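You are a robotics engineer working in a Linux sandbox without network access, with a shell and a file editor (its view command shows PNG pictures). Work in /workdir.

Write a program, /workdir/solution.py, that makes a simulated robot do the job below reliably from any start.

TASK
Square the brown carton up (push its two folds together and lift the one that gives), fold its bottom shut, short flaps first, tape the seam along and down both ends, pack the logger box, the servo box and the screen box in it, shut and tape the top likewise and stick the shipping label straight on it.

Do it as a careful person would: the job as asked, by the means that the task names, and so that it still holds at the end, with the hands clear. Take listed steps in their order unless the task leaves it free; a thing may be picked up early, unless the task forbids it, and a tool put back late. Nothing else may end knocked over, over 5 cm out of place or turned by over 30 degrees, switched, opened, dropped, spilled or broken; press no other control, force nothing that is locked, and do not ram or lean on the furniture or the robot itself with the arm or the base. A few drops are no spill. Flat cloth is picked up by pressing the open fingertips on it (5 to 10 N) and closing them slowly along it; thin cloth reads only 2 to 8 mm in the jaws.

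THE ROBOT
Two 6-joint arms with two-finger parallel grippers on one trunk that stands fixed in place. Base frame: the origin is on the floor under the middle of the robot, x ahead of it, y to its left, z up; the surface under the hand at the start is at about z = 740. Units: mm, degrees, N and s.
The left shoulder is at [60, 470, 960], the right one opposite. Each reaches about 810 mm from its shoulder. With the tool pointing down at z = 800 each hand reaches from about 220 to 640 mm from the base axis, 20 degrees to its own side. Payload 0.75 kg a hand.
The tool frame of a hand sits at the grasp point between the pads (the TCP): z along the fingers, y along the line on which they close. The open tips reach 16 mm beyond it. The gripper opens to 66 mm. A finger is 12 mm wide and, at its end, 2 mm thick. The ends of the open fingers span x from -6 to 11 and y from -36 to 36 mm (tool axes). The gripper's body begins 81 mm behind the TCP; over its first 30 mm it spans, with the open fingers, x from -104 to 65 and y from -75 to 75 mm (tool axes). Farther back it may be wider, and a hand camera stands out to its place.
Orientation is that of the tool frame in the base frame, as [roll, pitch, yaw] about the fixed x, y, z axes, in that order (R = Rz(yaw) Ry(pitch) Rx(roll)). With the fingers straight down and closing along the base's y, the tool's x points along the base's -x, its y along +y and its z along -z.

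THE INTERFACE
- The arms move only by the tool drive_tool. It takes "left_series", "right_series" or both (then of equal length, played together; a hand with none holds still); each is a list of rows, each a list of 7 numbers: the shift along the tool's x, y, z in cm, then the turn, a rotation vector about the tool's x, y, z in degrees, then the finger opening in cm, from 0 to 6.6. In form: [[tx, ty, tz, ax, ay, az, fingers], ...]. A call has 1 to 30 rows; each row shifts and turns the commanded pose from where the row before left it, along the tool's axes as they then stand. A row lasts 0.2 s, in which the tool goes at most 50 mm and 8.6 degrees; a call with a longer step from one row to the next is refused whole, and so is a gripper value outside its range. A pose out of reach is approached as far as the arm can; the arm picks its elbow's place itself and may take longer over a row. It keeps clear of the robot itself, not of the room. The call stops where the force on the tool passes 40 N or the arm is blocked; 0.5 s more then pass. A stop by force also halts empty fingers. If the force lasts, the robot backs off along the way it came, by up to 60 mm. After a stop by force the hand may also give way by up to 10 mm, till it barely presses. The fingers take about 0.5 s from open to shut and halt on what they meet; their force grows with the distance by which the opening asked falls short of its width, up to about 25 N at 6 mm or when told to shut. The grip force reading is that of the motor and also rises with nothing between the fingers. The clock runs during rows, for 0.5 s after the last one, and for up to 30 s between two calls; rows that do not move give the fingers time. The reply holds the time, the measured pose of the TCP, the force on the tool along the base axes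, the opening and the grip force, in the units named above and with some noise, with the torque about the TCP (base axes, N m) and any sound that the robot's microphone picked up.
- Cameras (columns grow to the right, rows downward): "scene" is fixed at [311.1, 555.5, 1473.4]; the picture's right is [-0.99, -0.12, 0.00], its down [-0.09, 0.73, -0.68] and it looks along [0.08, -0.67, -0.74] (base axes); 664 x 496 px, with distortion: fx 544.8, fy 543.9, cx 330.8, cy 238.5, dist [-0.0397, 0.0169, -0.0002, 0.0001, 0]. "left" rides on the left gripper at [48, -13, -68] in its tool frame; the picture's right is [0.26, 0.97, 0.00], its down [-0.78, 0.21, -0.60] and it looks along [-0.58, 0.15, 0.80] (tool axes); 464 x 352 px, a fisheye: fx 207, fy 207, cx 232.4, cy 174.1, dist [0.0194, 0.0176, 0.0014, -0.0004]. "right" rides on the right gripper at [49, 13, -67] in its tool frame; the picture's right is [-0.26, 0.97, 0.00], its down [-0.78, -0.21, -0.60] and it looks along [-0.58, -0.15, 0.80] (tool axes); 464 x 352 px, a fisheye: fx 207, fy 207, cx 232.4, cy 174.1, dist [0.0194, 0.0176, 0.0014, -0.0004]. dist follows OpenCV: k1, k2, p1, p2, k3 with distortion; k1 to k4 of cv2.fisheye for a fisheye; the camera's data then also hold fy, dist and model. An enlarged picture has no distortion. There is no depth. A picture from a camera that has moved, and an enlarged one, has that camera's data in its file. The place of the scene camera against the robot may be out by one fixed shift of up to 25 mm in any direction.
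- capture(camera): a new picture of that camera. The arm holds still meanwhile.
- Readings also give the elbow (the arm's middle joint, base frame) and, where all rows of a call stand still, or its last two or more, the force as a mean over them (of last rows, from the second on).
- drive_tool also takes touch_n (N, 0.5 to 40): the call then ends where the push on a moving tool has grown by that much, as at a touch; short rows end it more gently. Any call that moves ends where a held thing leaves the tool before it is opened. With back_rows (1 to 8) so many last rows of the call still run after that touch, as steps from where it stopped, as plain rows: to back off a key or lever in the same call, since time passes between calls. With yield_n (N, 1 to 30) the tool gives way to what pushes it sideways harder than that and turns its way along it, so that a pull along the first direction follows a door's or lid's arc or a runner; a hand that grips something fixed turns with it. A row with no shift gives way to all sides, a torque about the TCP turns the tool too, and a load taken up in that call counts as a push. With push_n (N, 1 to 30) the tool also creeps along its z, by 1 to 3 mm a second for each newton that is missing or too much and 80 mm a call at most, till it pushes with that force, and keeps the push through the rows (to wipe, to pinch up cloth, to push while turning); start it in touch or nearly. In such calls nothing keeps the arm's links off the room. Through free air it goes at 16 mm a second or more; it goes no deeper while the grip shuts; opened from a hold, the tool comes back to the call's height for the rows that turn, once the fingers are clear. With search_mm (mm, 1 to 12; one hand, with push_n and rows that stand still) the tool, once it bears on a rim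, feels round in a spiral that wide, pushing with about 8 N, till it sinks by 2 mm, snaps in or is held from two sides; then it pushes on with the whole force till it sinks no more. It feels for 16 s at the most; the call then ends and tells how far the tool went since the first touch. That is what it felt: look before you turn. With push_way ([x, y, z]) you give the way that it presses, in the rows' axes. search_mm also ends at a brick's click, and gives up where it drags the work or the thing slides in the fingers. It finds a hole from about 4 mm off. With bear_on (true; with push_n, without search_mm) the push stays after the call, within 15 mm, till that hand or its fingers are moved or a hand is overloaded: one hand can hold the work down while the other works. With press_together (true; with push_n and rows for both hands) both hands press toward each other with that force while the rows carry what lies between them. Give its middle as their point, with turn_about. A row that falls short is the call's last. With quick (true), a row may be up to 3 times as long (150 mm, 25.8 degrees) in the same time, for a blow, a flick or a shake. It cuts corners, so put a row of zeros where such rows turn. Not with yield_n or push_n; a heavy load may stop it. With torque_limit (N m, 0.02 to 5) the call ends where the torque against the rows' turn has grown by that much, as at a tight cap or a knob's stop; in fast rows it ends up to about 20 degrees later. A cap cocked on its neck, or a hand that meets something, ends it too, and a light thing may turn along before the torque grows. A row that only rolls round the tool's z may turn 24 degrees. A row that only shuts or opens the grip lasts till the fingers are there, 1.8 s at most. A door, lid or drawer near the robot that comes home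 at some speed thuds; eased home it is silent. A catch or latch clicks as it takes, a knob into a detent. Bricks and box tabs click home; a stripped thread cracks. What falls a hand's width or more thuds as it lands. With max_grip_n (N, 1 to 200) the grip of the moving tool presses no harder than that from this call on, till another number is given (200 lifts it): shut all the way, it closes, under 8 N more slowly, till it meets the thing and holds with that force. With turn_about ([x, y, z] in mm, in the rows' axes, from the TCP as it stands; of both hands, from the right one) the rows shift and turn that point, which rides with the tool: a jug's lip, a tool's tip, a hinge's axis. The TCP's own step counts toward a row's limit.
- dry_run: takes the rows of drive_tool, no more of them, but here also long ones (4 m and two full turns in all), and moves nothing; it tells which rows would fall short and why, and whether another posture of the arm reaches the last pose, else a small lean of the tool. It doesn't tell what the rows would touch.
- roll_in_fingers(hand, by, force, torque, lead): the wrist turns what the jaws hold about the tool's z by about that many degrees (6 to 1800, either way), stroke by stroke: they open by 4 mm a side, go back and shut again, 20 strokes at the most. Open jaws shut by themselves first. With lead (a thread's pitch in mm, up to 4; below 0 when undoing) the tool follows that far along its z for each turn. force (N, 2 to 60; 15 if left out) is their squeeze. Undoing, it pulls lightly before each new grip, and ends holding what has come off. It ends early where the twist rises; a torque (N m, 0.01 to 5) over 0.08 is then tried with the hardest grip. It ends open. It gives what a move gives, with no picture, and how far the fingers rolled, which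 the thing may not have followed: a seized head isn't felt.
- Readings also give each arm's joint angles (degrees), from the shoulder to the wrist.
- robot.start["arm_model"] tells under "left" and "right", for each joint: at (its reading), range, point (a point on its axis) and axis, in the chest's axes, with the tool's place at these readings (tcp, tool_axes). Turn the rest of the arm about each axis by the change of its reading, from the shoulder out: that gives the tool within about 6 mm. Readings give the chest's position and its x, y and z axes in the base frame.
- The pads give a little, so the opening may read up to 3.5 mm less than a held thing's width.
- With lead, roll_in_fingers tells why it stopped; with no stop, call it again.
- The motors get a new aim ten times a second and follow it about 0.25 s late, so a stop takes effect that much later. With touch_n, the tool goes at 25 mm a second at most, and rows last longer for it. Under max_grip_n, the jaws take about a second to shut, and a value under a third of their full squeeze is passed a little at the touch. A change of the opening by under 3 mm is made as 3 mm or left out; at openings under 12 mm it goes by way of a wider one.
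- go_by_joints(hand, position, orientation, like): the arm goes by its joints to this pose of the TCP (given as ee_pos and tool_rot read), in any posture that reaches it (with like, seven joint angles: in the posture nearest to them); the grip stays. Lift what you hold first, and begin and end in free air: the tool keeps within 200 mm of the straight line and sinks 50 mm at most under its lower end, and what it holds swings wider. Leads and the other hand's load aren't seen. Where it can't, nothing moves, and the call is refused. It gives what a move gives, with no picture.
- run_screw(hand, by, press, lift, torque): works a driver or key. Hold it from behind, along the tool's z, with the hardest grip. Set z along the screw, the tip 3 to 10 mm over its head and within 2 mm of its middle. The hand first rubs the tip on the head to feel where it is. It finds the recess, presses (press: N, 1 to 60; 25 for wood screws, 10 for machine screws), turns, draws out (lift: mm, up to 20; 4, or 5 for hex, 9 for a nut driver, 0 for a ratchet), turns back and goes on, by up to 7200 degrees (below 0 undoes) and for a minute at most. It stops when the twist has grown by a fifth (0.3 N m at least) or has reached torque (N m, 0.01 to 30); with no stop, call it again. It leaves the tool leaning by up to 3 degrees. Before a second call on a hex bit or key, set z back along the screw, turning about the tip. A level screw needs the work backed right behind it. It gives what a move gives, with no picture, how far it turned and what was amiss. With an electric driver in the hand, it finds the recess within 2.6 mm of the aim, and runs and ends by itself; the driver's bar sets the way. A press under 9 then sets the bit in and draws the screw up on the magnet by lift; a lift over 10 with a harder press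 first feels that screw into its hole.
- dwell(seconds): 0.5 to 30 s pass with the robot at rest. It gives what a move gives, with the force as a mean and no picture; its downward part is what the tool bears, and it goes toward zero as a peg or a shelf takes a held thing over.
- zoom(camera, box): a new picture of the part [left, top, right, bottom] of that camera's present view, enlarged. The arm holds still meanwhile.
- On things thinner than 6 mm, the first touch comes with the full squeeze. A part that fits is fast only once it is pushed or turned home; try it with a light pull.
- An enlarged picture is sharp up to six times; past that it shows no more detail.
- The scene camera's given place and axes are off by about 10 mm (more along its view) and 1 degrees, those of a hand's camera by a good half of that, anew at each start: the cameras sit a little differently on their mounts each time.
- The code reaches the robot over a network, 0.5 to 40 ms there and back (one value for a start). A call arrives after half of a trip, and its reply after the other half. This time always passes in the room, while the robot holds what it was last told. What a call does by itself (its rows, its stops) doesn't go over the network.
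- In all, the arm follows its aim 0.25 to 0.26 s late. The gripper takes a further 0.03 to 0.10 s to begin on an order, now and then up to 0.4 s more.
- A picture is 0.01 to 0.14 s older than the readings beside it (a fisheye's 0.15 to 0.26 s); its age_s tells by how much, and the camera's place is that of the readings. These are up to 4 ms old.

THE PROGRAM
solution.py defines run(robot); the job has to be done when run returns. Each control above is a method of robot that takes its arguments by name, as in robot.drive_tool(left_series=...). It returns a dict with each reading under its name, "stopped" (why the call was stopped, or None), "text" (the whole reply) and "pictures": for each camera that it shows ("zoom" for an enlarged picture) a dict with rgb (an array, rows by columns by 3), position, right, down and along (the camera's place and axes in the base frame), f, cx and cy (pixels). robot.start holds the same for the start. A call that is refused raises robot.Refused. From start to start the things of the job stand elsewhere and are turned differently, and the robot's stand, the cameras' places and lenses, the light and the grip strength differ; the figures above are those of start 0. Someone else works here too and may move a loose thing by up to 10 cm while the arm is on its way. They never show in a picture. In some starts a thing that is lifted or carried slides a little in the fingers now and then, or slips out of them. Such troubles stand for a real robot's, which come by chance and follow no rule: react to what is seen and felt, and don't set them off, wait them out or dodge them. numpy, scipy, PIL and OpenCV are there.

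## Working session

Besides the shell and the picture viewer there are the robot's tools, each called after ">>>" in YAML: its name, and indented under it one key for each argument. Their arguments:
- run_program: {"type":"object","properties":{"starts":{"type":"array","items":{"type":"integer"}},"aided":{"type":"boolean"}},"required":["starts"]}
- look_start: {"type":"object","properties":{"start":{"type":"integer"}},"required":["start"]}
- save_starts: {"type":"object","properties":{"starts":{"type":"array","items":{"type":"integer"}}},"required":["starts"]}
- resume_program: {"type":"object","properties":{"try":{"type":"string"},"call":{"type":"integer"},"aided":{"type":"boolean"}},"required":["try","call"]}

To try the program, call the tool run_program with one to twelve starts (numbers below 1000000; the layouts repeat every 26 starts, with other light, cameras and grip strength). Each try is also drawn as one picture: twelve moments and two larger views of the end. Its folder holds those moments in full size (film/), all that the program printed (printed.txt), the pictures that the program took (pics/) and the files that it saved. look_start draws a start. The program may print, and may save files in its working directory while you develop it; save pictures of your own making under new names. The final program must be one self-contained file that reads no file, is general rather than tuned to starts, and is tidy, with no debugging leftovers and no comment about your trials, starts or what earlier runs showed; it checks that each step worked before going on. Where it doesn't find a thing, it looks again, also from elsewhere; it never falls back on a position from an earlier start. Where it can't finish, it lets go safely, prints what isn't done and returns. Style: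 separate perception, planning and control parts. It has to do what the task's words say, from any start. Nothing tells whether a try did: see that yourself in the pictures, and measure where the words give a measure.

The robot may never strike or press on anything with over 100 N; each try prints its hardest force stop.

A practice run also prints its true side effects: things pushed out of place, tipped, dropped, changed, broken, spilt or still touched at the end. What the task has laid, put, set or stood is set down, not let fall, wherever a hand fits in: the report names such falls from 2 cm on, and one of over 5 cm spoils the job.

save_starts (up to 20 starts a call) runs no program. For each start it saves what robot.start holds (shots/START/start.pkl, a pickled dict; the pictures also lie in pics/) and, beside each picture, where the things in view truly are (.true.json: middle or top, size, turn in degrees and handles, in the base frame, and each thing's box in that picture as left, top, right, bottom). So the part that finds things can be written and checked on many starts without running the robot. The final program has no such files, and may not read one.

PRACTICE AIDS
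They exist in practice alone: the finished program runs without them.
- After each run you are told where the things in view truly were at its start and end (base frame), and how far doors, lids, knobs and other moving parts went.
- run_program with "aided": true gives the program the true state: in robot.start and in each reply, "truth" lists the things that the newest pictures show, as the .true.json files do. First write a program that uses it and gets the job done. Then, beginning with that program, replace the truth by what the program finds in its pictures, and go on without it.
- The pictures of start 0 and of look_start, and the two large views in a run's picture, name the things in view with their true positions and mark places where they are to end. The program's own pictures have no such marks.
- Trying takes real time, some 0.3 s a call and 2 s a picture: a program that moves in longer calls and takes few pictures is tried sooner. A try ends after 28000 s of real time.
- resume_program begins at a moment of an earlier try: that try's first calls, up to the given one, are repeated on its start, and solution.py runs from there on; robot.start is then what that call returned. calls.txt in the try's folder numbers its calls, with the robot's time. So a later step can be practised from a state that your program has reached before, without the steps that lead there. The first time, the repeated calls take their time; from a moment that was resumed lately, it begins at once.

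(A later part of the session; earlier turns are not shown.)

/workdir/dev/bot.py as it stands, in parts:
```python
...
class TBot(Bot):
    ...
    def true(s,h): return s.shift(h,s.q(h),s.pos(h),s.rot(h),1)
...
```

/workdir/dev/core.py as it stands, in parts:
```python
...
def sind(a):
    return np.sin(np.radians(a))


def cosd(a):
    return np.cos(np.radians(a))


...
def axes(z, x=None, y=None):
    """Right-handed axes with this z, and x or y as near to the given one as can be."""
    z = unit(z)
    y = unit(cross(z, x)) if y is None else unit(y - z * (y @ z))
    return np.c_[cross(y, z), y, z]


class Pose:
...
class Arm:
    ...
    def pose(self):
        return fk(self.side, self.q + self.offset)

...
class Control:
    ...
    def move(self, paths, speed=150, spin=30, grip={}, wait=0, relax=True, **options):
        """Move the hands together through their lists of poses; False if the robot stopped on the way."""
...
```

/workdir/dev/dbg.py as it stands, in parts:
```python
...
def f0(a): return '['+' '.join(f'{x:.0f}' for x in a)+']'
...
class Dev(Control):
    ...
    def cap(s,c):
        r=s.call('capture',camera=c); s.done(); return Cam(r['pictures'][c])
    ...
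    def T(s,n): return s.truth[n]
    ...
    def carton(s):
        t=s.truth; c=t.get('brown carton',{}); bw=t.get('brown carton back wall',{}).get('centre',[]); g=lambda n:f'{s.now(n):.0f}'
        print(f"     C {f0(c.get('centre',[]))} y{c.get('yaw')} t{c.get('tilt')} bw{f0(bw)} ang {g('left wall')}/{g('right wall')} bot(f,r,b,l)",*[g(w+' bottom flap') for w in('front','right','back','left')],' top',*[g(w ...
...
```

```bash
cd /workdir && ls && cat dev/core.py
```

```text
dev
mont.py
pics
runs
shots
solution.py
start0
tmp
"""geometry, kinematics, low-level control"""
import numpy as np
from scipy.spatial.transform import Rotation

SIDES = ('left', 'right')
X, Y, Z = np.eye(3)
TABLE = 740.0


def vec(*a):
    return np.array(a, float)


def unit(v):
    return np.asarray(v, float) / np.linalg.norm(v)


def norm(v):
    return float(np.linalg.norm(v))


def sind(a):
    return np.sin(np.radians(a))


def cosd(a):
    return np.cos(np.radians(a))


def atand(y, x):
    return np.degrees(np.arctan2(y, x))


def wrap(a, period=360):
    return (a + period / 2) % period - period / 2


def cross(a, b):
    return np.array([a[1] * b[2] - a[2] * b[1], a[2] * b[0] - a[0] * b[2], a[0] * b[1] - a[1] * b[0]])


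def turn(v):
    """Rotation matrix of a rotation vector in degrees."""
    a = norm(v)
    if a < 1e-9:
        return np.eye(3)
    x, y, z = v / a
    k = np.array([[0, -z, y], [z, 0, -x], [-y, x, 0]])
    return np.eye(3) + sind(a) * k + (1 - cosd(a)) * k @ k


def rotvec(R):
    return Rotation.from_matrix(R).as_rotvec(degrees=True)


def axes(z, x=None, y=None):
    """Right-handed axes with this z, and x or y as near to the given one as can be."""
    z = unit(z)
    y = unit(cross(z, x)) if y is None else unit(y - z * (y @ z))
    return np.c_[cross(y, z), y, z]


class Pose:
    def __init__(self, p=(0, 0, 0), R=np.eye(3)):
        self.p, self.R = np.array(p, float), R

    def __matmul__(self, other):
        return Pose(self.at(other.p), self.R @ other.R)

    def __add__(self, shift):
        return Pose(self.p + shift, self.R)

    def __sub__(self, shift):
        return Pose(self.p - shift, self.R)

    def inv(self):
        return Pose(-self.p @ self.R, self.R.T)

    def at(self, *point):
        return np.array(point if len(point) == 3 else point[0], float) @ self.R.T + self.p

    def local(self, point):
        return (point - self.p) @ self.R

    def nudged(self, d):
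        return Pose(self.p + d[:3], turn(d[3:]) @ self.R)

    def minus(self, other):
        return np.r_[self.p - other.p, rotvec(self.R @ other.R.T)]

    def turned(self, v, about):
        R = turn(v)
        return Pose(about + R @ (self.p - about), R @ self.R)

    def toward(self, other, share):
        return self.nudged(other.minus(self) * share)


UPPER, FORE, HAND = np.hypot(300, 60), 300.0, 199.7
LIMITS = np.array([[-175, -104, 2, -175, -105, -175], [175, 70, 178, 175, 126, 175]], float)
TOOL_AXES = np.array([[0, 0, 1], [0, 1, 0], [-1, 0, 0.]])
SIGN = {'left': 1, 'right': -1}


def shoulder(side):
    return vec(60, 470 * SIGN[side], 960)


def chain(side, q):
    """Tool pose, and a point and the direction of each joint's axis."""
    s, S = SIGN[side], shoulder(side)
    upper = turn(-s * q[0] * Z) @ turn(q[1] * Y)
    elbow = S + upper @ vec(60, 0, 300)
    fore = upper @ turn((q[2] - 90) * Y)
    wrist = elbow + fore[:, 0] * FORE
    hand = fore @ turn(-s * q[3] * X) @ turn(q[4] * Y)
    tool = Pose(wrist + hand[:, 0] * HAND, hand @ turn(-s * q[5] * X) @ TOOL_AXES)
    return (tool, np.array([S, S, elbow, wrist, wrist, wrist]),
            np.array([-s * Z, upper[:, 1], upper[:, 1], -s * fore[:, 0], hand[:, 1], -s * hand[:, 0]]))


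def fk(side, q):
    return chain(side, q)[0]


def ik(side, pose, near=None, margin=0):
    """Joint angles for a pose (the wrist's posture nearest to near), or None."""
    s = SIGN[side]
    w = pose.p - pose.R[:, 2] * HAND - shoulder(side)
    d = norm(w)
    if not 60 < d < UPPER + FORE - 1:
        return None
    azimuth, rise = atand(w[1], w[0]), atand(w[2], np.hypot(w[0], w[1]))
    upper = rise + np.degrees(np.arccos((UPPER ** 2 + d * d - FORE ** 2) / (2 * UPPER * d)))
    fore = rise - np.degrees(np.arccos((FORE ** 2 + d * d - UPPER ** 2) / (2 * FORE * d)))
    q2 = atand(300, 60) - upper
    T = (turn(azimuth * Z) @ turn(-fore * Y)).T @ pose.R
    z, found = T[:, 2], []
    for flip in (1, -1):
        bend = flip * np.degrees(np.arccos(np.clip(z[0], -1, 1)))
        roll = atand(flip * z[1], -flip * z[2])
        rest = (turn(roll * X) @ turn(bend * Y)).T @ T
        found.append(vec(-s * azimuth, q2, 90 - fore - q2, -s * roll, bend, -s * atand(rest[2, 1], rest[1, 1])))
    q = found[0] if near is None else min(found, key=lambda q: np.abs(wrap(q - near))[3:].sum())
    if margin is None or (np.all(q > LIMITS[0] + margin) and np.all(q < LIMITS[1] - margin)):
        return q
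    return None


def weight_torques(side, q, load=(0, Z)):
    tool, points, dirs = chain(side, q)
    S, elbow, wrist = points[1:4]
    parts = [(.8, (S + elbow) / 2, 1), (.8, elbow + (wrist - elbow) * .61, 2), (.85, tool.at(0, 0, -107), 5),
             (load[0], tool.at(load[1]), 5)]
    tau = np.zeros(6)
    for mass, centre, last in parts:
        arm = (centre - points) / 1000
        tau[:last + 1] += (9.81 * mass * (dirs[:, 1] * arm[:, 0] - dirs[:, 0] * arm[:, 1]))[:last + 1]
    return tau


SAG = vec(0, .137, .125, .68, .32, .3)
DRAG, DRAG_LOAD = vec(.13, .2, .5, .2, .3, .2), vec(0, .09, 0, 0, 0, 0)


class Failed(Exception):
    pass


class Arm:
    """What is known of one arm. Poses are true ones: the readings corrected by the joints' offsets."""

    def __init__(self, side, reading):
        self.side = side
        self.offset = np.zeros(6)
        self.fix = np.zeros(6)
        self.lead = np.zeros(6)
        self.load = (0, Z)
        self.grip = 66.0
        self.read(reading)
        self.goal = self.pose
        self.aim = self.q
        self.sent = self.reading

    def read(self, r):
        s = self.side
        self.reading = Pose(r[s + '_ee_pos'], Rotation.from_euler('xyz', r[s + '_tool_rot'], degrees=True).as_matrix())
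        joints = np.delete(np.array(r[s + '_joint angles'], float), 2)
        q = ik(s, self.reading, joints, None)
        self.q = joints if q is None or np.abs(q - joints).max() > 3 else q
        self.force = np.array(r[s + '_contact_force'], float)
        self.moment = np.array(r[s + '_moment'], float)
        self.gap, self.squeeze = r[s + '_finger_gap'], r[s + '_grasp_force']

    @property
    def pose(self):
        return fk(self.side, self.q + self.offset)

    @property
    def error(self):
        return self.pose.minus(self.goal)

    def command(self, goal, near, lead, posture=False):
        """Joint target, friction lead and the pose to command so that the tool truly comes to goal."""
        q = ik(self.side, goal.nudged(self.fix), near, None)
        if q is None:
            raise Failed(f'the {self.side} hand cannot reach {goal.p.round()}')
        q = q - self.offset
        tau = weight_torques(self.side, q, self.load)
        drag = DRAG + DRAG_LOAD * np.abs(tau)
        lead = np.zeros(6) if lead is None else np.clip(lead + 8 * (q - near), -drag, drag)
        return q, lead, fk(self.side, q - SAG * tau + lead)


class Control:
    def __init__(self, robot):
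        self.robot = robot
        self.arms = {s: Arm(s, robot.start) for s in SIDES}
        self.reply = robot.start

    def __getitem__(self, side):
        return self.arms[side]

    def call(self, name, **args):
        reply = getattr(self.robot, name)(**args)
        if 'left_ee_pos' in reply:
            self.reply = reply
            for arm in self.arms.values():
                arm.read(reply)
        return reply

    def done(self):
        pass

    def jump(self, side, goal, near=None):
        """Go by the joints, through free air."""
        arm = self[side]
        arm.fix = np.zeros(6)
        q = ik(side, goal, near)
        if q is None:
            raise Failed(f'the {side} hand cannot reach {goal.p.round()}')
        q, _, sent = arm.command(goal, q, None)
        reply = self.call('go_by_joints', hand=side, position=sent.p.tolist(), like=np.insert(q, 2, 0).tolist(),
                          orientation=Rotation.from_matrix(sent.R).as_euler('xyz', degrees=True).tolist())
        arm.goal, arm.aim, arm.sent, arm.lead = goal, q, sent, np.zeros(6)
        if reply['stopped']:
            arm.goal, arm.aim, arm.sent = arm.pose, arm.q, arm.reading
        self.done()
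        return not reply['stopped']

    def move(self, paths, speed=150, spin=30, grip={}, wait=0, relax=True, **options):
        """Move the hands together through their lists of poses; False if the robot stopped on the way."""
        paths = {s: p if isinstance(p, list) else [p] for s, p in paths.items()}
        goals = {s: [self[s].goal] for s in paths}
        for i in range(max(map(len, paths.values()))):
            ends = {s: p[min(i, len(p) - 1)] or goals[s][-1] for s, p in paths.items()}
            steps = [ends[s].minus(goals[s][-1]) for s in paths]
            n = int(np.ceil(max(max(norm(d[:3]) / speed, norm(d[3:]) / spin, .01) for d in steps) * 5 - 1e-6))
            for s in paths:
                goals[s] += [goals[s][-1].toward(ends[s], (k + 1) / n) for k in range(n)]
        plan = {}
        for s in paths:
            arm = self[s]
            arm.grip = grip.get(s, arm.grip)
            plan[s] = [(arm.goal, arm.aim, arm.lead, arm.sent)]
            for goal in goals[s][1:] + goals[s][-1:] * (wait + relax):
                plan[s].append((goal, *arm.command(goal, *plan[s][-1][1:3])))
            if relax:
                plan[s].append((goals[s][-1], *arm.command(goals[s][-1], plan[s][-1][1], None)))
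        count = len(plan[s]) - 1
        for first in range(0, count, 30):
            part = {s: plan[s][first:first + 31] for s in plan}
            series = {s + '_series': [[*(a[3].local(b[3].p) / 10).tolist(), *rotvec(a[3].R.T @ b[3].R).tolist(), self[s].grip / 10]
                                      for a, b in zip(rows, rows[1:])] for s, rows in part.items()}
            stopped = self.call('drive_tool', **series, **options)['stopped']
            for s, rows in part.items():
                arm = self[s]
                arm.goal, arm.aim, arm.lead, arm.sent = rows[-1]
                if stopped:
                    arm.goal, arm.aim, arm.lead, arm.sent = min(rows, key=lambda r: norm(r[3].minus(arm.reading)))
                    if f'({s} hand)' in stopped or len(part) == 1:
                        arm.goal, arm.aim, arm.lead, arm.sent = arm.pose, arm.q, np.zeros(6), arm.reading
            self.done()
            if stopped:
                return False
        return True

    def trim(self, *sides, tol=1.2, free=(), tries=3):
        """Correct what is left between the hands and their goals, but for the free directions."""
        for _ in range(tries):
            off = []
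            for s in sides:
                e = self[s].error
                for d in free:
                    e[:3] -= d * (e[:3] @ d)
                if norm(e[:3]) > tol or norm(e[3:]) > max(1, tol / 2):
                    self[s].fix = np.clip(self[s].fix - .8 * np.clip(e, -10, 10), -25, 25)
                    off.append(s)
            if not off or not self.move({s: None for s in off}):
                break
```

```bash
cd /workdir && cat dev/dbg.py && cat solution.py && cat runs/017_start0/solution.py
```

```text
import pickle,glob,os
from core import *
from base import Cam
np.set_printoptions(precision=1, suppress=True, linewidth=220)
CAL={0:dict(left=vec(-.34,-.56,.92,1.23,-.91,-4.4),right=vec(-.1,-.19,.09,-.15,.94,4.3))}
def f0(a): return '['+' '.join(f'{x:.0f}' for x in a)+']'
def f1(a): return '['+' '.join(f'{x:.1f}' for x in a)+']'
class Dev(Control):
    def __init__(s,robot,st=None):
        super().__init__(robot); s.n=0; s.mem={}; s.truth={}
        if st in CAL:
            for h in SIDES: s[h].offset=CAL[st][h]; s[h].goal=s[h].pose
        if robot.start.get('clock',1)>0:
            best=1e9
            for f in sorted(glob.glob('/workdir/runs/*/st2.pkl'),key=os.path.getmtime)[-40:]:
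                with open(f,'rb') as fh:
                    while True:
                        try: e=pickle.load(fh)
                        except Exception: break
                        d=abs(e['clock']-s.reply['clock'])+np.abs(e['pos']-s.key()).sum()*.1
                        if d<=best: best=d; t=e
            print('resumed; match',round(best,2),'call',t['n'])
            s.arms,s.mem,s.n,s.truth=t['arms'],t['mem'],t['n'],t['truth']
        s.upd(robot.start)
    def key(s): return np.r_[s.reply['left_ee_pos'],s.reply['right_ee_pos']]
    def upd(s,r):
        for t in r.get('truth',[]) or []: s.truth[t['name']]=t
    def call(s,name,**k):
        s.n+=1; r=super().call(name,**k); s.upd(r)
        if r.get('stopped'): print(f'[{s.n}] STOP',r['stopped'][:110])
        for l in r['text'].split('\n'):
            if any(w in l for w in('sound','heard','microph','short')): print(f'[{s.n}] >>',l[:200])
        return r
    def done(s):
        with open('st2.pkl','ab') as f: pickle.dump(dict(clock=s.reply['clock'],pos=s.key(),arms=s.arms,mem=s.mem,n=s.n,truth=s.truth),f)
    def cap(s,c):
        r=s.call('capture',camera=c); s.done(); return Cam(r['pictures'][c])
    def zoom(s,c,box):
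        r=s.call('zoom',camera=c,box=[int(b) for b in box]); s.done(); return Cam(r['pictures']['zoom'])
    def zoomat(s,cam,c,P,half):
        u=cam.proj(P)[0]; H,W=cam.rgb.shape[:2]; hx=half; hy=half*.75
        u=np.clip(u,[hx,hy],[W-hx,H-hy])
        return s.zoom(c,[u[0]-hx,u[1]-hy,u[0]+hx,u[1]+hy])
    def T(s,n): return s.truth[n]
    def now(s,n): return s.truth.get('brown carton '+n,{}).get('now',np.nan)
    def show(s,tag='',hs=SIDES):
        print(f'[{s.n}] {tag}',*[f'| {h[0].upper()} {f0(s[h].pose.p)} e{f0(s[h].error)} F{f0(s[h].force)} g{s[h].gap:.0f}' for h in hs])
    def carton(s):
        t=s.truth; c=t.get('brown carton',{}); bw=t.get('brown carton back wall',{}).get('centre',[]); g=lambda n:f'{s.now(n):.0f}'
        print(f"     C {f0(c.get('centre',[]))} y{c.get('yaw')} t{c.get('tilt')} bw{f0(bw)} ang {g('left wall')}/{g('right wall')} bot(f,r,b,l)",*[g(w+' bottom flap') for w in('front','right','back','left')],' top',*[g(w+' top flap') for w in('front','right','back','left')])
    def gun(s,tag=''):
        t=s.truth['red tape gun']; P=s['right'].pose
        print(f"     gun {tag} c{f0(t['centre'])} y{t['yaw']} t{t['tilt']} in hand: c{f0(P.local(vec(*t['centre'])))} h{f0(P.local(vec(*t['handles'][0])))}")
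import sys; sys.path.insert(0,'/workdir/dev')
from dbg import *
def run(robot):
    c=Dev(robot,0); L,R=c['left'],c['right']; u,v=c.mem['u'],c.mem['v']
    tip=lambda p,Rm:Pose(p-Rm[:,2]*16,Rm)
    c.move(dict(right=R.goal+u*11),speed=20); c.cap('scene'); c.carton(); c.show()
    c.move(dict(left=[L.goal-u*15+Z*15,L.goal-u*60+Z*200]))
    c.cap('scene'); t=c.T('brown carton back bottom flap'); H=vec(*t['pivot'])-u*50; print(H)
    def at(phi,r=45):
        el=np.interp(phi,[0,60,140],[60,50,18]); Rm=axes(unit(v+.3*u)*cosd(el)-Z*sind(el),x=-Z)
        d=-v*cosd(phi)-Z*sind(phi); n=Z*cosd(phi)-v*sind(phi)
        return tip(H+d*r+n*6,Rm)
    c.jump('left',at(-40)+Z*30); 
    for top in (20,40,60,90,115,140):
        c.move(dict(left=[at(p) for p in np.arange(-20,top+1,10)]+[at(top)]),speed=60); a=c.now('back bottom flap'); 
        if top==90:
            c.move(dict(left=[at(p) for p in np.arange(top,-21,-10)]),speed=60); print('quick',a,c.now('back bottom flap'))
            c.move(dict(left=[at(p) for p in np.arange(-20,top+1,10)]),speed=60); c.call('dwell',seconds=25); a=c.now('back bottom flap')
        if top==140: c.cap('scene')
        c.move(dict(left=[at(p) for p in np.arange(top,-21,-10)]),speed=60); b=c.now('back bottom flap'); c.call('dwell',seconds=15); print(top,a,b,c.now('back bottom flap')); c.carton()
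    c.cap('scene')
import sys; sys.path.insert(0,'/workdir/dev')
from dbg import *
def run(robot):
    c=Dev(robot,0); L,R=c['left'],c['right']; K=[]
    tip=lambda p,Rm:Pose(p-Rm[:,2]*16,Rm)
    now=lambda: c.now('left wall')
    bw=c.T('brown carton back wall'); a=vec(*bw['pivot'])-vec(*c.T('brown carton left wall')['centre']); u=unit(a*vec(1,1,0)); v=cross(Z,u); o=vec(*bw['centre'][:2],740)-150*u
    P=lambda a,z,w=0: o+u*a+v*w+Z*z
    tl,tr=48,47
    RL=axes(u*sind(tl)-Z*cosd(tl),x=-v); RR=axes(-u*sind(tr)-Z*cosd(tr),x=-v)
    def log():
        pv=vec(*c.T('brown carton back wall')['pivot']); tp=R.pose.at(0,0,16)
        for A in (L,R): K.append((A.side,A.q,ik(A.side,A.sent,A.q),A.force,A.moment))
        pickle.dump(K,open('K.pkl','wb'))
        return f"{R.force@u:.0f}/{L.force@u:.0f},z{tp[2]-pv[2]:.1f},u{(tp-pv)@u:.0f}:{now()}"
    c.jump('left',tip(P(-130,100),RL)); c.jump('right',tip(P(280,100),RR))
    c.move(dict(left=tip(P(-116,12),RL),right=tip(P(275,12),RR)),grip=dict(left=0,right=0)); c.trim(*SIDES); c.cap('scene')
    c.move(dict(left=tip(P(-116,-2),RL),right=tip(P(275,-2),RR)),speed=30); c.show('down')
    z0=R.pose.at(0,0,16)[2]-740; print('tip on table',z0,L.pose.at(0,0,16)[2]-740)
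    hz=z0+7.5
    c.move(dict(right=tip(P(267,hz),RR)),speed=30); c.trim('right',tol=.6)
    out=[]
    for d in range(0,-60,-3):
        for A in (L,R): A.fix[:3]-=.5*v*(A.error[:3]@v)
        R.fix[2]-=.5*R.error[2]
        c.move(dict(right=tip(P(260+d,hz),RR),left=L.goal+u*(1.5 if d<-8 else 0)),speed=30,relax=False); out.append(log())
        if R.force@u>27 or now()>5: break
    print(*out); c.show('pushed'); out=[]
    for k in range(8):
        c.move(dict(right=R.goal+Z*3),speed=30,relax=False); out.append(log())
    print(*out); c.show('lifted'); c.mem.update(u=u,v=v,o=o); c.cap('scene'); c.carton()
    if now()<5: return
    th=now(); t=R.pose.at(0,0,16); H=t-150*(u*cosd(th)+Z*sind(th))
    L.fix[:]=0; R.fix[:]=0; Lp=L.pose-Z*3
    for th in range(15,100,10):
        c.move(dict(right=tip(H+(150-8)*(u*cosd(th)+Z*sind(th)),RR),left=Lp),speed=40,relax=False); print(th,log(),f0(R.force),f0(R.error))
    c.cap('scene'); c.carton()
    c.move(dict(right=R.goal+Z*15+u*25),speed=30); c.carton()
    c.call('dwell',seconds=3);c.cap('scene'); c.carton()
    c.call('dwell',seconds=20);c.cap('scene'); c.carton()
```

View /workdir/start0/pics/000_scene.png

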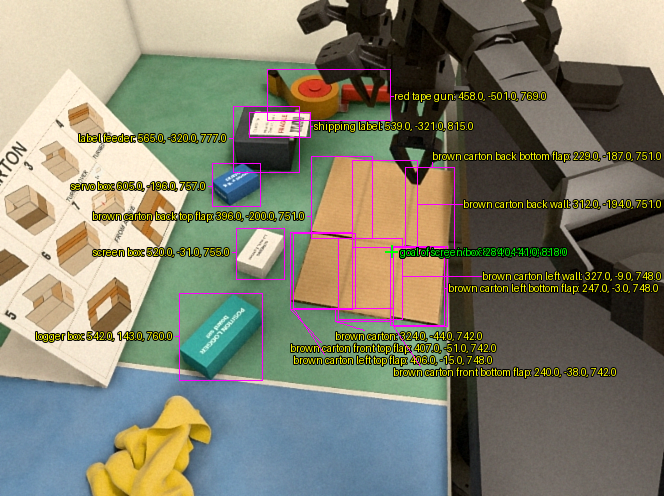

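```bash
cd /workdir && python3 -c "
import json
t=json.load(open('shots/0/pics/000_scene.true.json')) if __import__('os').path.exists('shots/0/pics/000_scene.true.json') else None
for x in t['things']: print(x)
"; ls tmp | head -80; ls runs; cat runs/024_start0/printed.txt | tail -30
```

```text
{'name': 'brown carton', 'centre': [324.0, -44.0, 742.0], 'size': [220.0, 91.0, 4.0], 'yaw': -94.0, 'tilt': 0, 'foot_top_z': [740.0, 743.0], 'box': [335, 308, 393, 321]}
{'name': 'logger box', 'centre': [542.0, 143.0, 760.0], 'size': [55.0, 120.0, 40.0], 'yaw': -27.0, 'tilt': 0, 'foot_top_z': [740.0, 780.0], 'box': [179, 293, 262, 380]}
{'name': 'brown carton inside', 'top': [284.0, -41.0, 818.0], 'size': [208.0, 138.0], 'yaw': -94.0}
{'name': 'servo box', 'centre': [605.0, -196.0, 757.0], 'size': [50.0, 75.0, 34.0], 'yaw': 141.0, 'tilt': 0, 'foot_top_z': [740.0, 774.0], 'box': [212, 163, 260, 206]}
{'name': 'screen box', 'centre': [520.0, -31.0, 755.0], 'size': [80.0, 50.0, 30.0], 'yaw': 75.0, 'tilt': 0, 'foot_top_z': [740.0, 770.0], 'box': [236, 228, 284, 279]}
{'name': 'shipping label', 'centre': [539.0, -321.0, 815.0], 'size': [76.0, 114.0, 0.0], 'yaw': -87.0, 'tilt': 0, 'foot_top_z': [814.0, 816.0], 'box': [249, 112, 310, 137]}
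{'name': 'brown carton back top flap', 'centre': [396.0, -200.0, 751.0], 'handles': [[426.0, -202.0, 751.0]], 'moves': 'turns', 'axis': [0.08, 1.0, 0.0], 'pivot': [358.0, -197.0, 751.0], 'now': 0.0, 'shut_open': [90.0, 0.0], 'box': [311, 156, 372, 238]}
{'name': 'brown carton back wall', 'centre': [312.0, -194.0, 751.0], 'moves': 'turns', 'axis': [-1.0, 0.08, 0.0], 'pivot': [304.0, -303.0, 749.0], 'now': 178.0, 'shut_open': [90.0, 0.0], 'box': [352, 160, 417, 247]}
{'name': 'brown carton back bottom flap', 'centre': [229.0, -187.0, 751.0], 'handles': [[196.0, -220.0, 751.0]], 'moves': 'turns', 'axis': [-0.08, -1.0, 0.0], 'pivot': [267.0, -190.0, 751.0], 'now': 0.0, 'shut_open': [90.0, 0.0], 'box': [405, 167, 454, 252]}
{'name': 'brown carton front top flap', 'centre': [407.0, -51.0, 742.0], 'handles': [[437.0, -53.0, 742.0]], 'moves': 'turns', 'axis': [-0.08, -1.0, 0.0], 'pivot': [369.0, -48.0, 742.0], 'now': 0.0, 'shut_open': [90.0, 0.0], 'box': [290, 232, 352, 309]}
{'name': 'label feeder', 'centre': [565.0, -320.0, 777.0], 'size': [120.0, 118.0, 75.0], 'yaw': -87.0, 'tilt': 0, 'foot_top_z': [740.0, 815.0], 'box': [233, 106, 299, 172]}
{'name': 'brown carton left top flap', 'centre': [406.0, -15.0, 748.0], 'handles': [[436.0, -18.0, 748.0]], 'moves': 'turns', 'axis': [0.08, 1.0, -0.03], 'pivot': [368.0, -12.0, 748.0], 'now': 0.0, 'shut_open': [90.0, 0.0], 'box': [293, 233, 355, 308]}
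{'name': 'brown carton left wall', 'centre': [327.0, -9.0, 748.0], 'moves': 'turns', 'axis': [-1.0, 0.08, 0.0], 'pivot': [321.0, -84.0, 749.0], 'now': 2.0, 'shut_open': [90.0, 0.0], 'box': [338, 238, 402, 319]}
{'name': 'brown carton front bottom flap', 'centre': [240.0, -38.0, 742.0], 'handles': [[213.0, 0.0, 742.0]], 'moves': 'turns', 'axis': [0.08, 1.0, 0.0], 'pivot': [278.0, -41.0, 742.0], 'now': 0.0, 'shut_open': [90.0, 0.0], 'box': [393, 246, 447, 326]}
{'name': 'brown carton left bottom flap', 'centre': [247.0, -3.0, 748.0], 'handles': [[215.0, -25.0, 749.0]], 'moves': 'turns', 'axis': [-0.08, -1.0, 0.03], 'pivot': [285.0, -6.0, 748.0], 'now': 0.0, 'shut_open': [90.0, 0.0], 'box': [390, 247, 444, 325]}
{'name': 'red tape gun', 'centre': [458.0, -501.0, 769.0], 'size': [307.0, 125.0, 58.0], 'yaw': 3.0, 'tilt': 0, 'foot_top_z': [740.0, 798.0], 'handles': [[366.0, -523.0, 769.0]], 'box': [267, 69, 390, 120]}
all0.png
all1.png
cal0.pkl
cal15.pkl
cal2.pkl
m.png
003_start1
004_start0
005_start0
006_start0
007_start0
007_start15
007_start2
008_start0
009_start0
010_start0
011_start0
012_start0
013_start0
013_start15
014_start0
015_start0
015_start20
015_start7
016_start0
017_start0
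018_start0
019_start0
020_start0
021_start0
022_start0
023_start0
024_start0
resumed; match 0.03 call 44
     C [336 -29 743] y-95.0 t1 bw[336 -32 897] ang 90/nan bot(f,r,b,l) 0 nan 0 0  top 0 nan 0 0
[46]  | L [346 96 752] e[7 6 3 0 -0 1] F[4 1 -3] g0 | R [327 -156 905] e[7 -1 10 1 -1 -2] F[2 -3 8] g0
[293.9  21.8 895. ]
20 15.2 2.6 2.6
     C [336 -29 742] y-95.0 t0 bw[335 -32 895] ang 89/nan bot(f,r,b,l) 0 nan 3 0  top 0 nan 0 0
40 32.6 13.8 13.8
     C [336 -29 742] y-95.0 t0 bw[335 -31 895] ang 89/nan bot(f,r,b,l) 0 nan 14 0  top 0 nan 0 0
60 49.0 22.9 22.9
     C [336 -29 742] y-95.0 t0 bw[335 -31 895] ang 88/nan bot(f,r,b,l) 0 nan 23 0  top 0 nan 0 0
quick 66.2 33.5
90 63.3 36.6 36.6
     C [336 -29 742] y-95.0 t0 bw[346 -32 895] ang 87/nan bot(f,r,b,l) 0 nan 37 0  top 0 nan 0 0
115 61.9 36.6 36.6
     C [336 -29 742] y-95.0 t0 bw[362 -35 895] ang 84/nan bot(f,r,b,l) 0 nan 37 0  top 0 nan 0 0
140 47.5 38.1 37.6
     C [336 -29 742] y-95.0 t0 bw[383 -43 893] ang 80/nan bot(f,r,b,l) 0 -4 38 0  top 0 nan 0 0
```

```bash
cd /workdir && ls runs/003_start1/pics runs/004_start0/pics runs/005_start0/pics runs/006_start0/pics pics 2>/dev/null | head -80; cat mont.py; cat dev/base.py | head -80
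```

```text
pics:

runs/003_start1/pics:
000_left.json
000_left.png
000_right.json
000_right.png
000_scene.json
000_scene.png
001_zoom.json
001_zoom.png
002_zoom.json
002_zoom.png
003_zoom.json
003_zoom.png
004_zoom.json
004_zoom.png
005_zoom.json
005_zoom.png
006_zoom.json
006_zoom.png
007_zoom.json
007_zoom.png
008_zoom.json
008_zoom.png

runs/004_start0/pics:
000_left.json
000_left.png
000_right.json
000_right.png
000_scene.json
000_scene.png
028_right.json
028_right.png
029_zoom.json
029_zoom.png

runs/005_start0/pics:
000_left.json
000_left.png
000_right.json
000_right.png
000_scene.json
000_scene.png
003_scene.json
003_scene.png
004_zoom.json
004_zoom.png
005_zoom.json
005_zoom.png
006_zoom.json
006_zoom.png
008_zoom.json
008_zoom.png
010_right.json
010_right.png
011_zoom.json
011_zoom.png
014_right.json
014_right.png
015_zoom.json
015_zoom.png
017_right.json
017_right.png
018_zoom.json
018_zoom.png

runs/006_start0/pics:
000_left.json
000_left.png
000_right.json
000_right.png
000_scene.json
000_scene.png
012_right.json
012_right.png
032_right.json
032_right.png
051_left.json
import sys
from PIL import Image, ImageDraw
# usage: mont.py out cols width files...
out,cols,w=sys.argv[1],int(sys.argv[2]),int(sys.argv[3]); fs=sys.argv[4:]
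ims=[Image.open(f).convert('RGB') for f in fs]
ims=[im.resize((w,int(im.height*w/im.width)),Image.LANCZOS) for im in ims]
h=max(im.height for im in ims)
W=Image.new('RGB',(w*cols,h*((len(ims)+cols-1)//cols)))
for k,im in enumerate(ims):
    ImageDraw.Draw(im).text((4,4),fs[k].split('/')[-1],fill=(255,0,255))
    W.paste(im,(k%cols*w,k//cols*h))
W.save(out)
"""exploration library"""
import numpy as np, pickle, glob, os, cv2
from scipy.spatial.transform import Rotation as Ro, Slerp
np.set_printoptions(precision=1, suppress=True, linewidth=200)
A=lambda *a: np.array(a,float)
def unit(v): v=np.asarray(v,float); return v/np.linalg.norm(v)
def rpy(r): return Ro.from_euler('xyz',r,degrees=True).as_matrix()
def torpy(R): return Ro.from_matrix(R).as_euler('xyz',degrees=True)
def rot(ax,deg): return Ro.from_rotvec(unit(ax)*np.radians(deg)).as_matrix()
def Rz(d): return rot([0,0,1],d)
def Ry(d): return rot([0,1,0],d)
def Rx(d): return rot([1,0,0],d)
def rv(R): return np.degrees(Ro.from_matrix(R).as_rotvec())
def frame(z,x=None,y=None):
    z=unit(z)
    if x is not None:
        x=np.asarray(x,float); x=unit(x-z*(x@z)); y=np.cross(z,x)
    else:
        y=np.asarray(y,float); y=unit(y-z*(y@z)); x=np.cross(y,z)
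    return np.c_[x,y,z]
DOWN=np.diag([-1.,1,-1])
# ---- kinematics
L1=np.hypot(300,60); L2=300.0; L3=199.7
def ik(side,p,R):
    """all joint solutions [j1,j2,j4,j5,j6,j7] (elbow up)"""
    s=1 if side=='left' else -1
    S=A(60,470*s,960); w=p-R[:,2]*L3-S
    d=np.linalg.norm(w); az=np.degrees(np.arctan2(w[1],w[0]))
    if d>L1+L2-1: return []
    el=np.arctan2(w[2],np.hypot(w[0],w[1]))
    a1=np.arccos((L1**2+d*d-L2**2)/(2*L1*d)); a2=np.arccos((L2**2+d*d-L1**2)/(2*L2*d))
    up=np.degrees(el+a1); fo=np.degrees(el-a2)
    j2=90-11.31-up; j4=90-fo-j2+(-0.0)
    F=Rz(az)@Ry(-fo)   # x along forearm
    T=F.T@R
    z=T[:,2]; out=[]
    for sg in (1,-1):
        j6=sg*np.degrees(np.arccos(np.clip(z[0],-1,1)))
        j5=np.degrees(np.arctan2(sg*z[1],-sg*z[2]))
        G=(Rx(j5)@Ry(j6)).T@T
        j7=np.degrees(np.arctan2(G[2,1],G[1,1]))
        out.append(A(-s*az,j2,j4,-s*j5,j6,s*-j7*-1*-1))
    return out
class Cam:
    def __init__(s,p):
        s.p=np.array(p['position'],float); s.R=np.c_[p['right'],p['down'],p['along']].astype(float)
        s.f=p['f']; s.fy=p.get('fy',s.f); s.cx=p['cx']; s.cy=p['cy']; s.model=p.get('model'); s.dist=np.array(p.get('dist',[0]*5),float); s.rgb=p.get('rgb')
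        s.K=np.array([[s.f,0,s.cx],[0,s.fy,s.cy],[0,0,1.]])
    def pc(s,Q):
        Q=np.atleast_2d(Q)
        if s.model=='fisheye':
            r=np.hypot(Q[:,0],Q[:,1])+1e-9; t=np.arctan2(r,Q[:,2]); k=s.dist
            td=t*(1+k[0]*t**2+k[1]*t**4+k[2]*t**6+k[3]*t**8); x=Q[:,0]/r*td; y=Q[:,1]/r*td
        else:
            x=Q[:,0]/Q[:,2]; y=Q[:,1]/Q[:,2]; k=s.dist; r2=x*x+y*y; g=1+k[0]*r2+k[1]*r2**2+k[4]*r2**3
            x,y=x*g+2*k[2]*x*y+k[3]*(r2+2*x*x), y*g+k[2]*(r2+2*y*y)+2*k[3]*x*y
        return np.c_[s.f*x+s.cx,s.fy*y+s.cy]
    def proj(s,P): return s.pc((np.atleast_2d(P)-s.p)@s.R)
    def rayc(s,uv):
        uv=np.atleast_2d(np.array(uv,float)); x=(uv[:,0]-s.cx)/s.f; y=(uv[:,1]-s.cy)/s.fy
        if s.model=='fisheye':
            td=np.hypot(x,y)+1e-9; t=td.copy(); k=s.dist
            for _ in range(12): t=td/(1+k[0]*t**2+k[1]*t**4+k[2]*t**6+k[3]*t**8)
            return np.c_[np.sin(t)*x/td,np.sin(t)*y/td,np.cos(t)]
        q=cv2.undistortPoints(uv.reshape(-1,1,2),s.K,s.dist).reshape(-1,2); d=np.c_[q,np.ones(len(q))]
        return d/np.linalg.norm(d,axis=1)[:,None]
    def ray(s,uv): return s.rayc(uv)@s.R.T
    def onz(s,uv,z):
        d=s.ray(uv); return s.p+d*((z-s.p[2])/d[:,2])[:,None]
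def loadcam(path):
    import json
    from PIL import Image
    p=json.load(open(path.replace('.png','.json'))); p['rgb']=np.array(Image.open(path).convert('RGB')); return Cam(p)
class Bot:
    def __init__(s,robot):
        s.robot=robot; s.r=dict(robot.start); s.n=0; s.mem={}; s.truth={}
        s.cmd={}; s.grip={}
        st=None
        if robot.start.get('clock',1)>0:
            best=1e9
```

```bash
cd /workdir && python3 mont.py tmp/m.png 3 520 runs/003_start1/pics/00[1-6]_zoom.png
```

```text
(no output)
```

View /workdir/tmp/m.png

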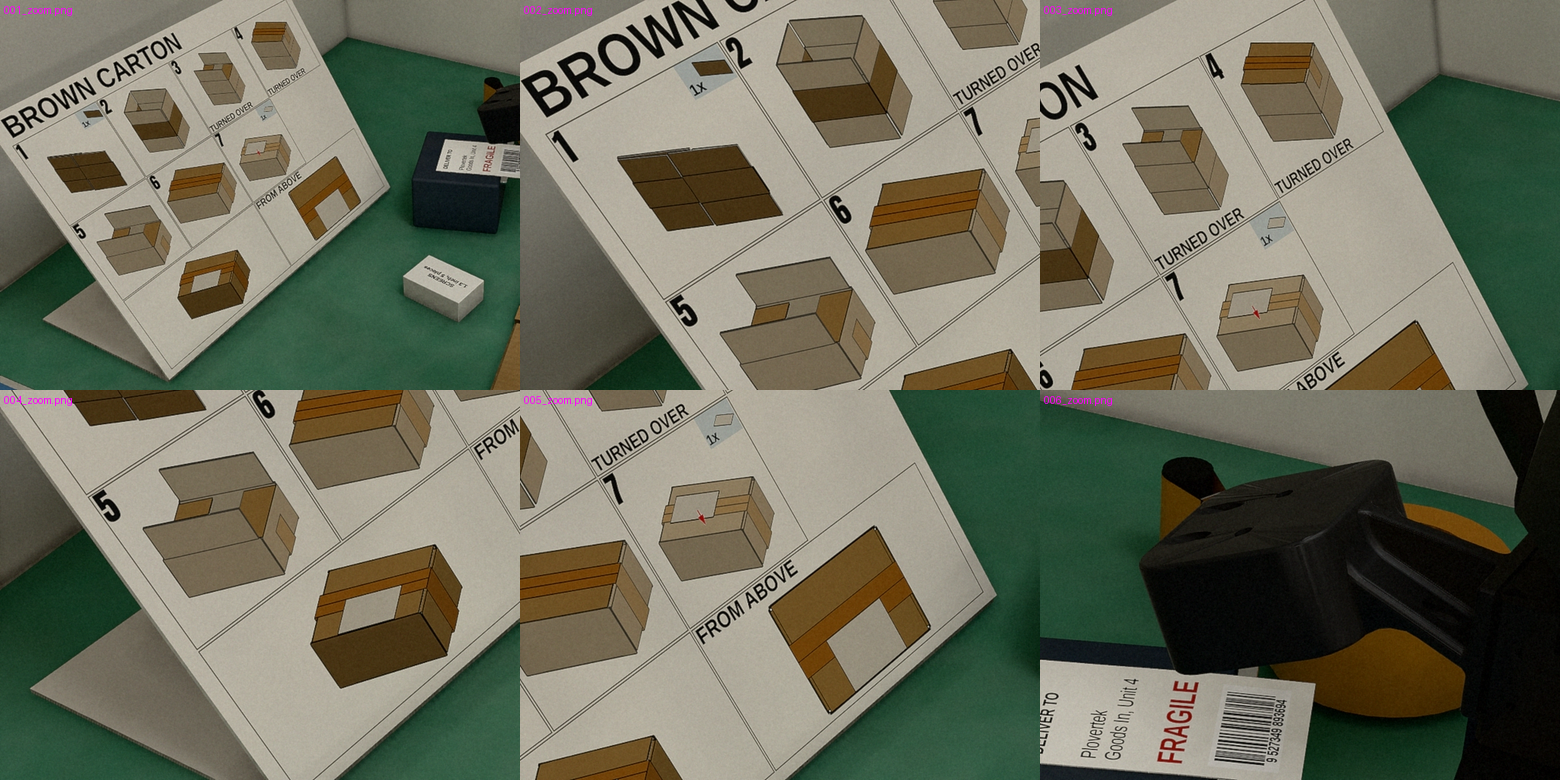

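```bash
cd /workdir
cat > solution.py <<'E'
import sys; sys.path.insert(0,'/workdir/dev')
from dbg import *
import time
def run(robot):
    c=Dev(robot,0); L,R=c['left'],c['right']; u,v=c.mem['u'],c.mem['v']
    tip=lambda p,Rm:Pose(p-Rm[:,2]*16,Rm)
    now=lambda: c.now('left wall')
    c.cap('scene'); th=now(); t=R.pose.at(0,0,16); H=t-150*(u*cosd(th)+Z*sind(th)); print(H,th)
    c.move(dict(left=[L.goal-u*15+Z*15,L.goal-u*120+Z*250]))
    def at(th,r=143):
        tl=np.interp(th,[90,140],[47,5]); return tip(H+r*(u*cosd(th)+Z*sind(th)),axes(-u*sind(tl)-Z*cosd(tl),x=-v))
    def back(top):
        out=[]
        for th in range(top,25,-10):
            c.move(dict(right=at(th,min(143+(top-th)*.7,165))),speed=60,relax=False); out.append(f'{th}:{now()}')
        print(' back',*out)
    for top in (120,):
        for th in range(100,171,10):
            c.move(dict(right=at(th)),speed=40,relax=False); print(th,now(),f0(R.force),f0(R.error),f0(c.T('brown carton')['centre']))
        c.cap('scene'); c.carton(); back(170)
    c.cap('scene'); c.carton()
E
```

```text
(no output)
```

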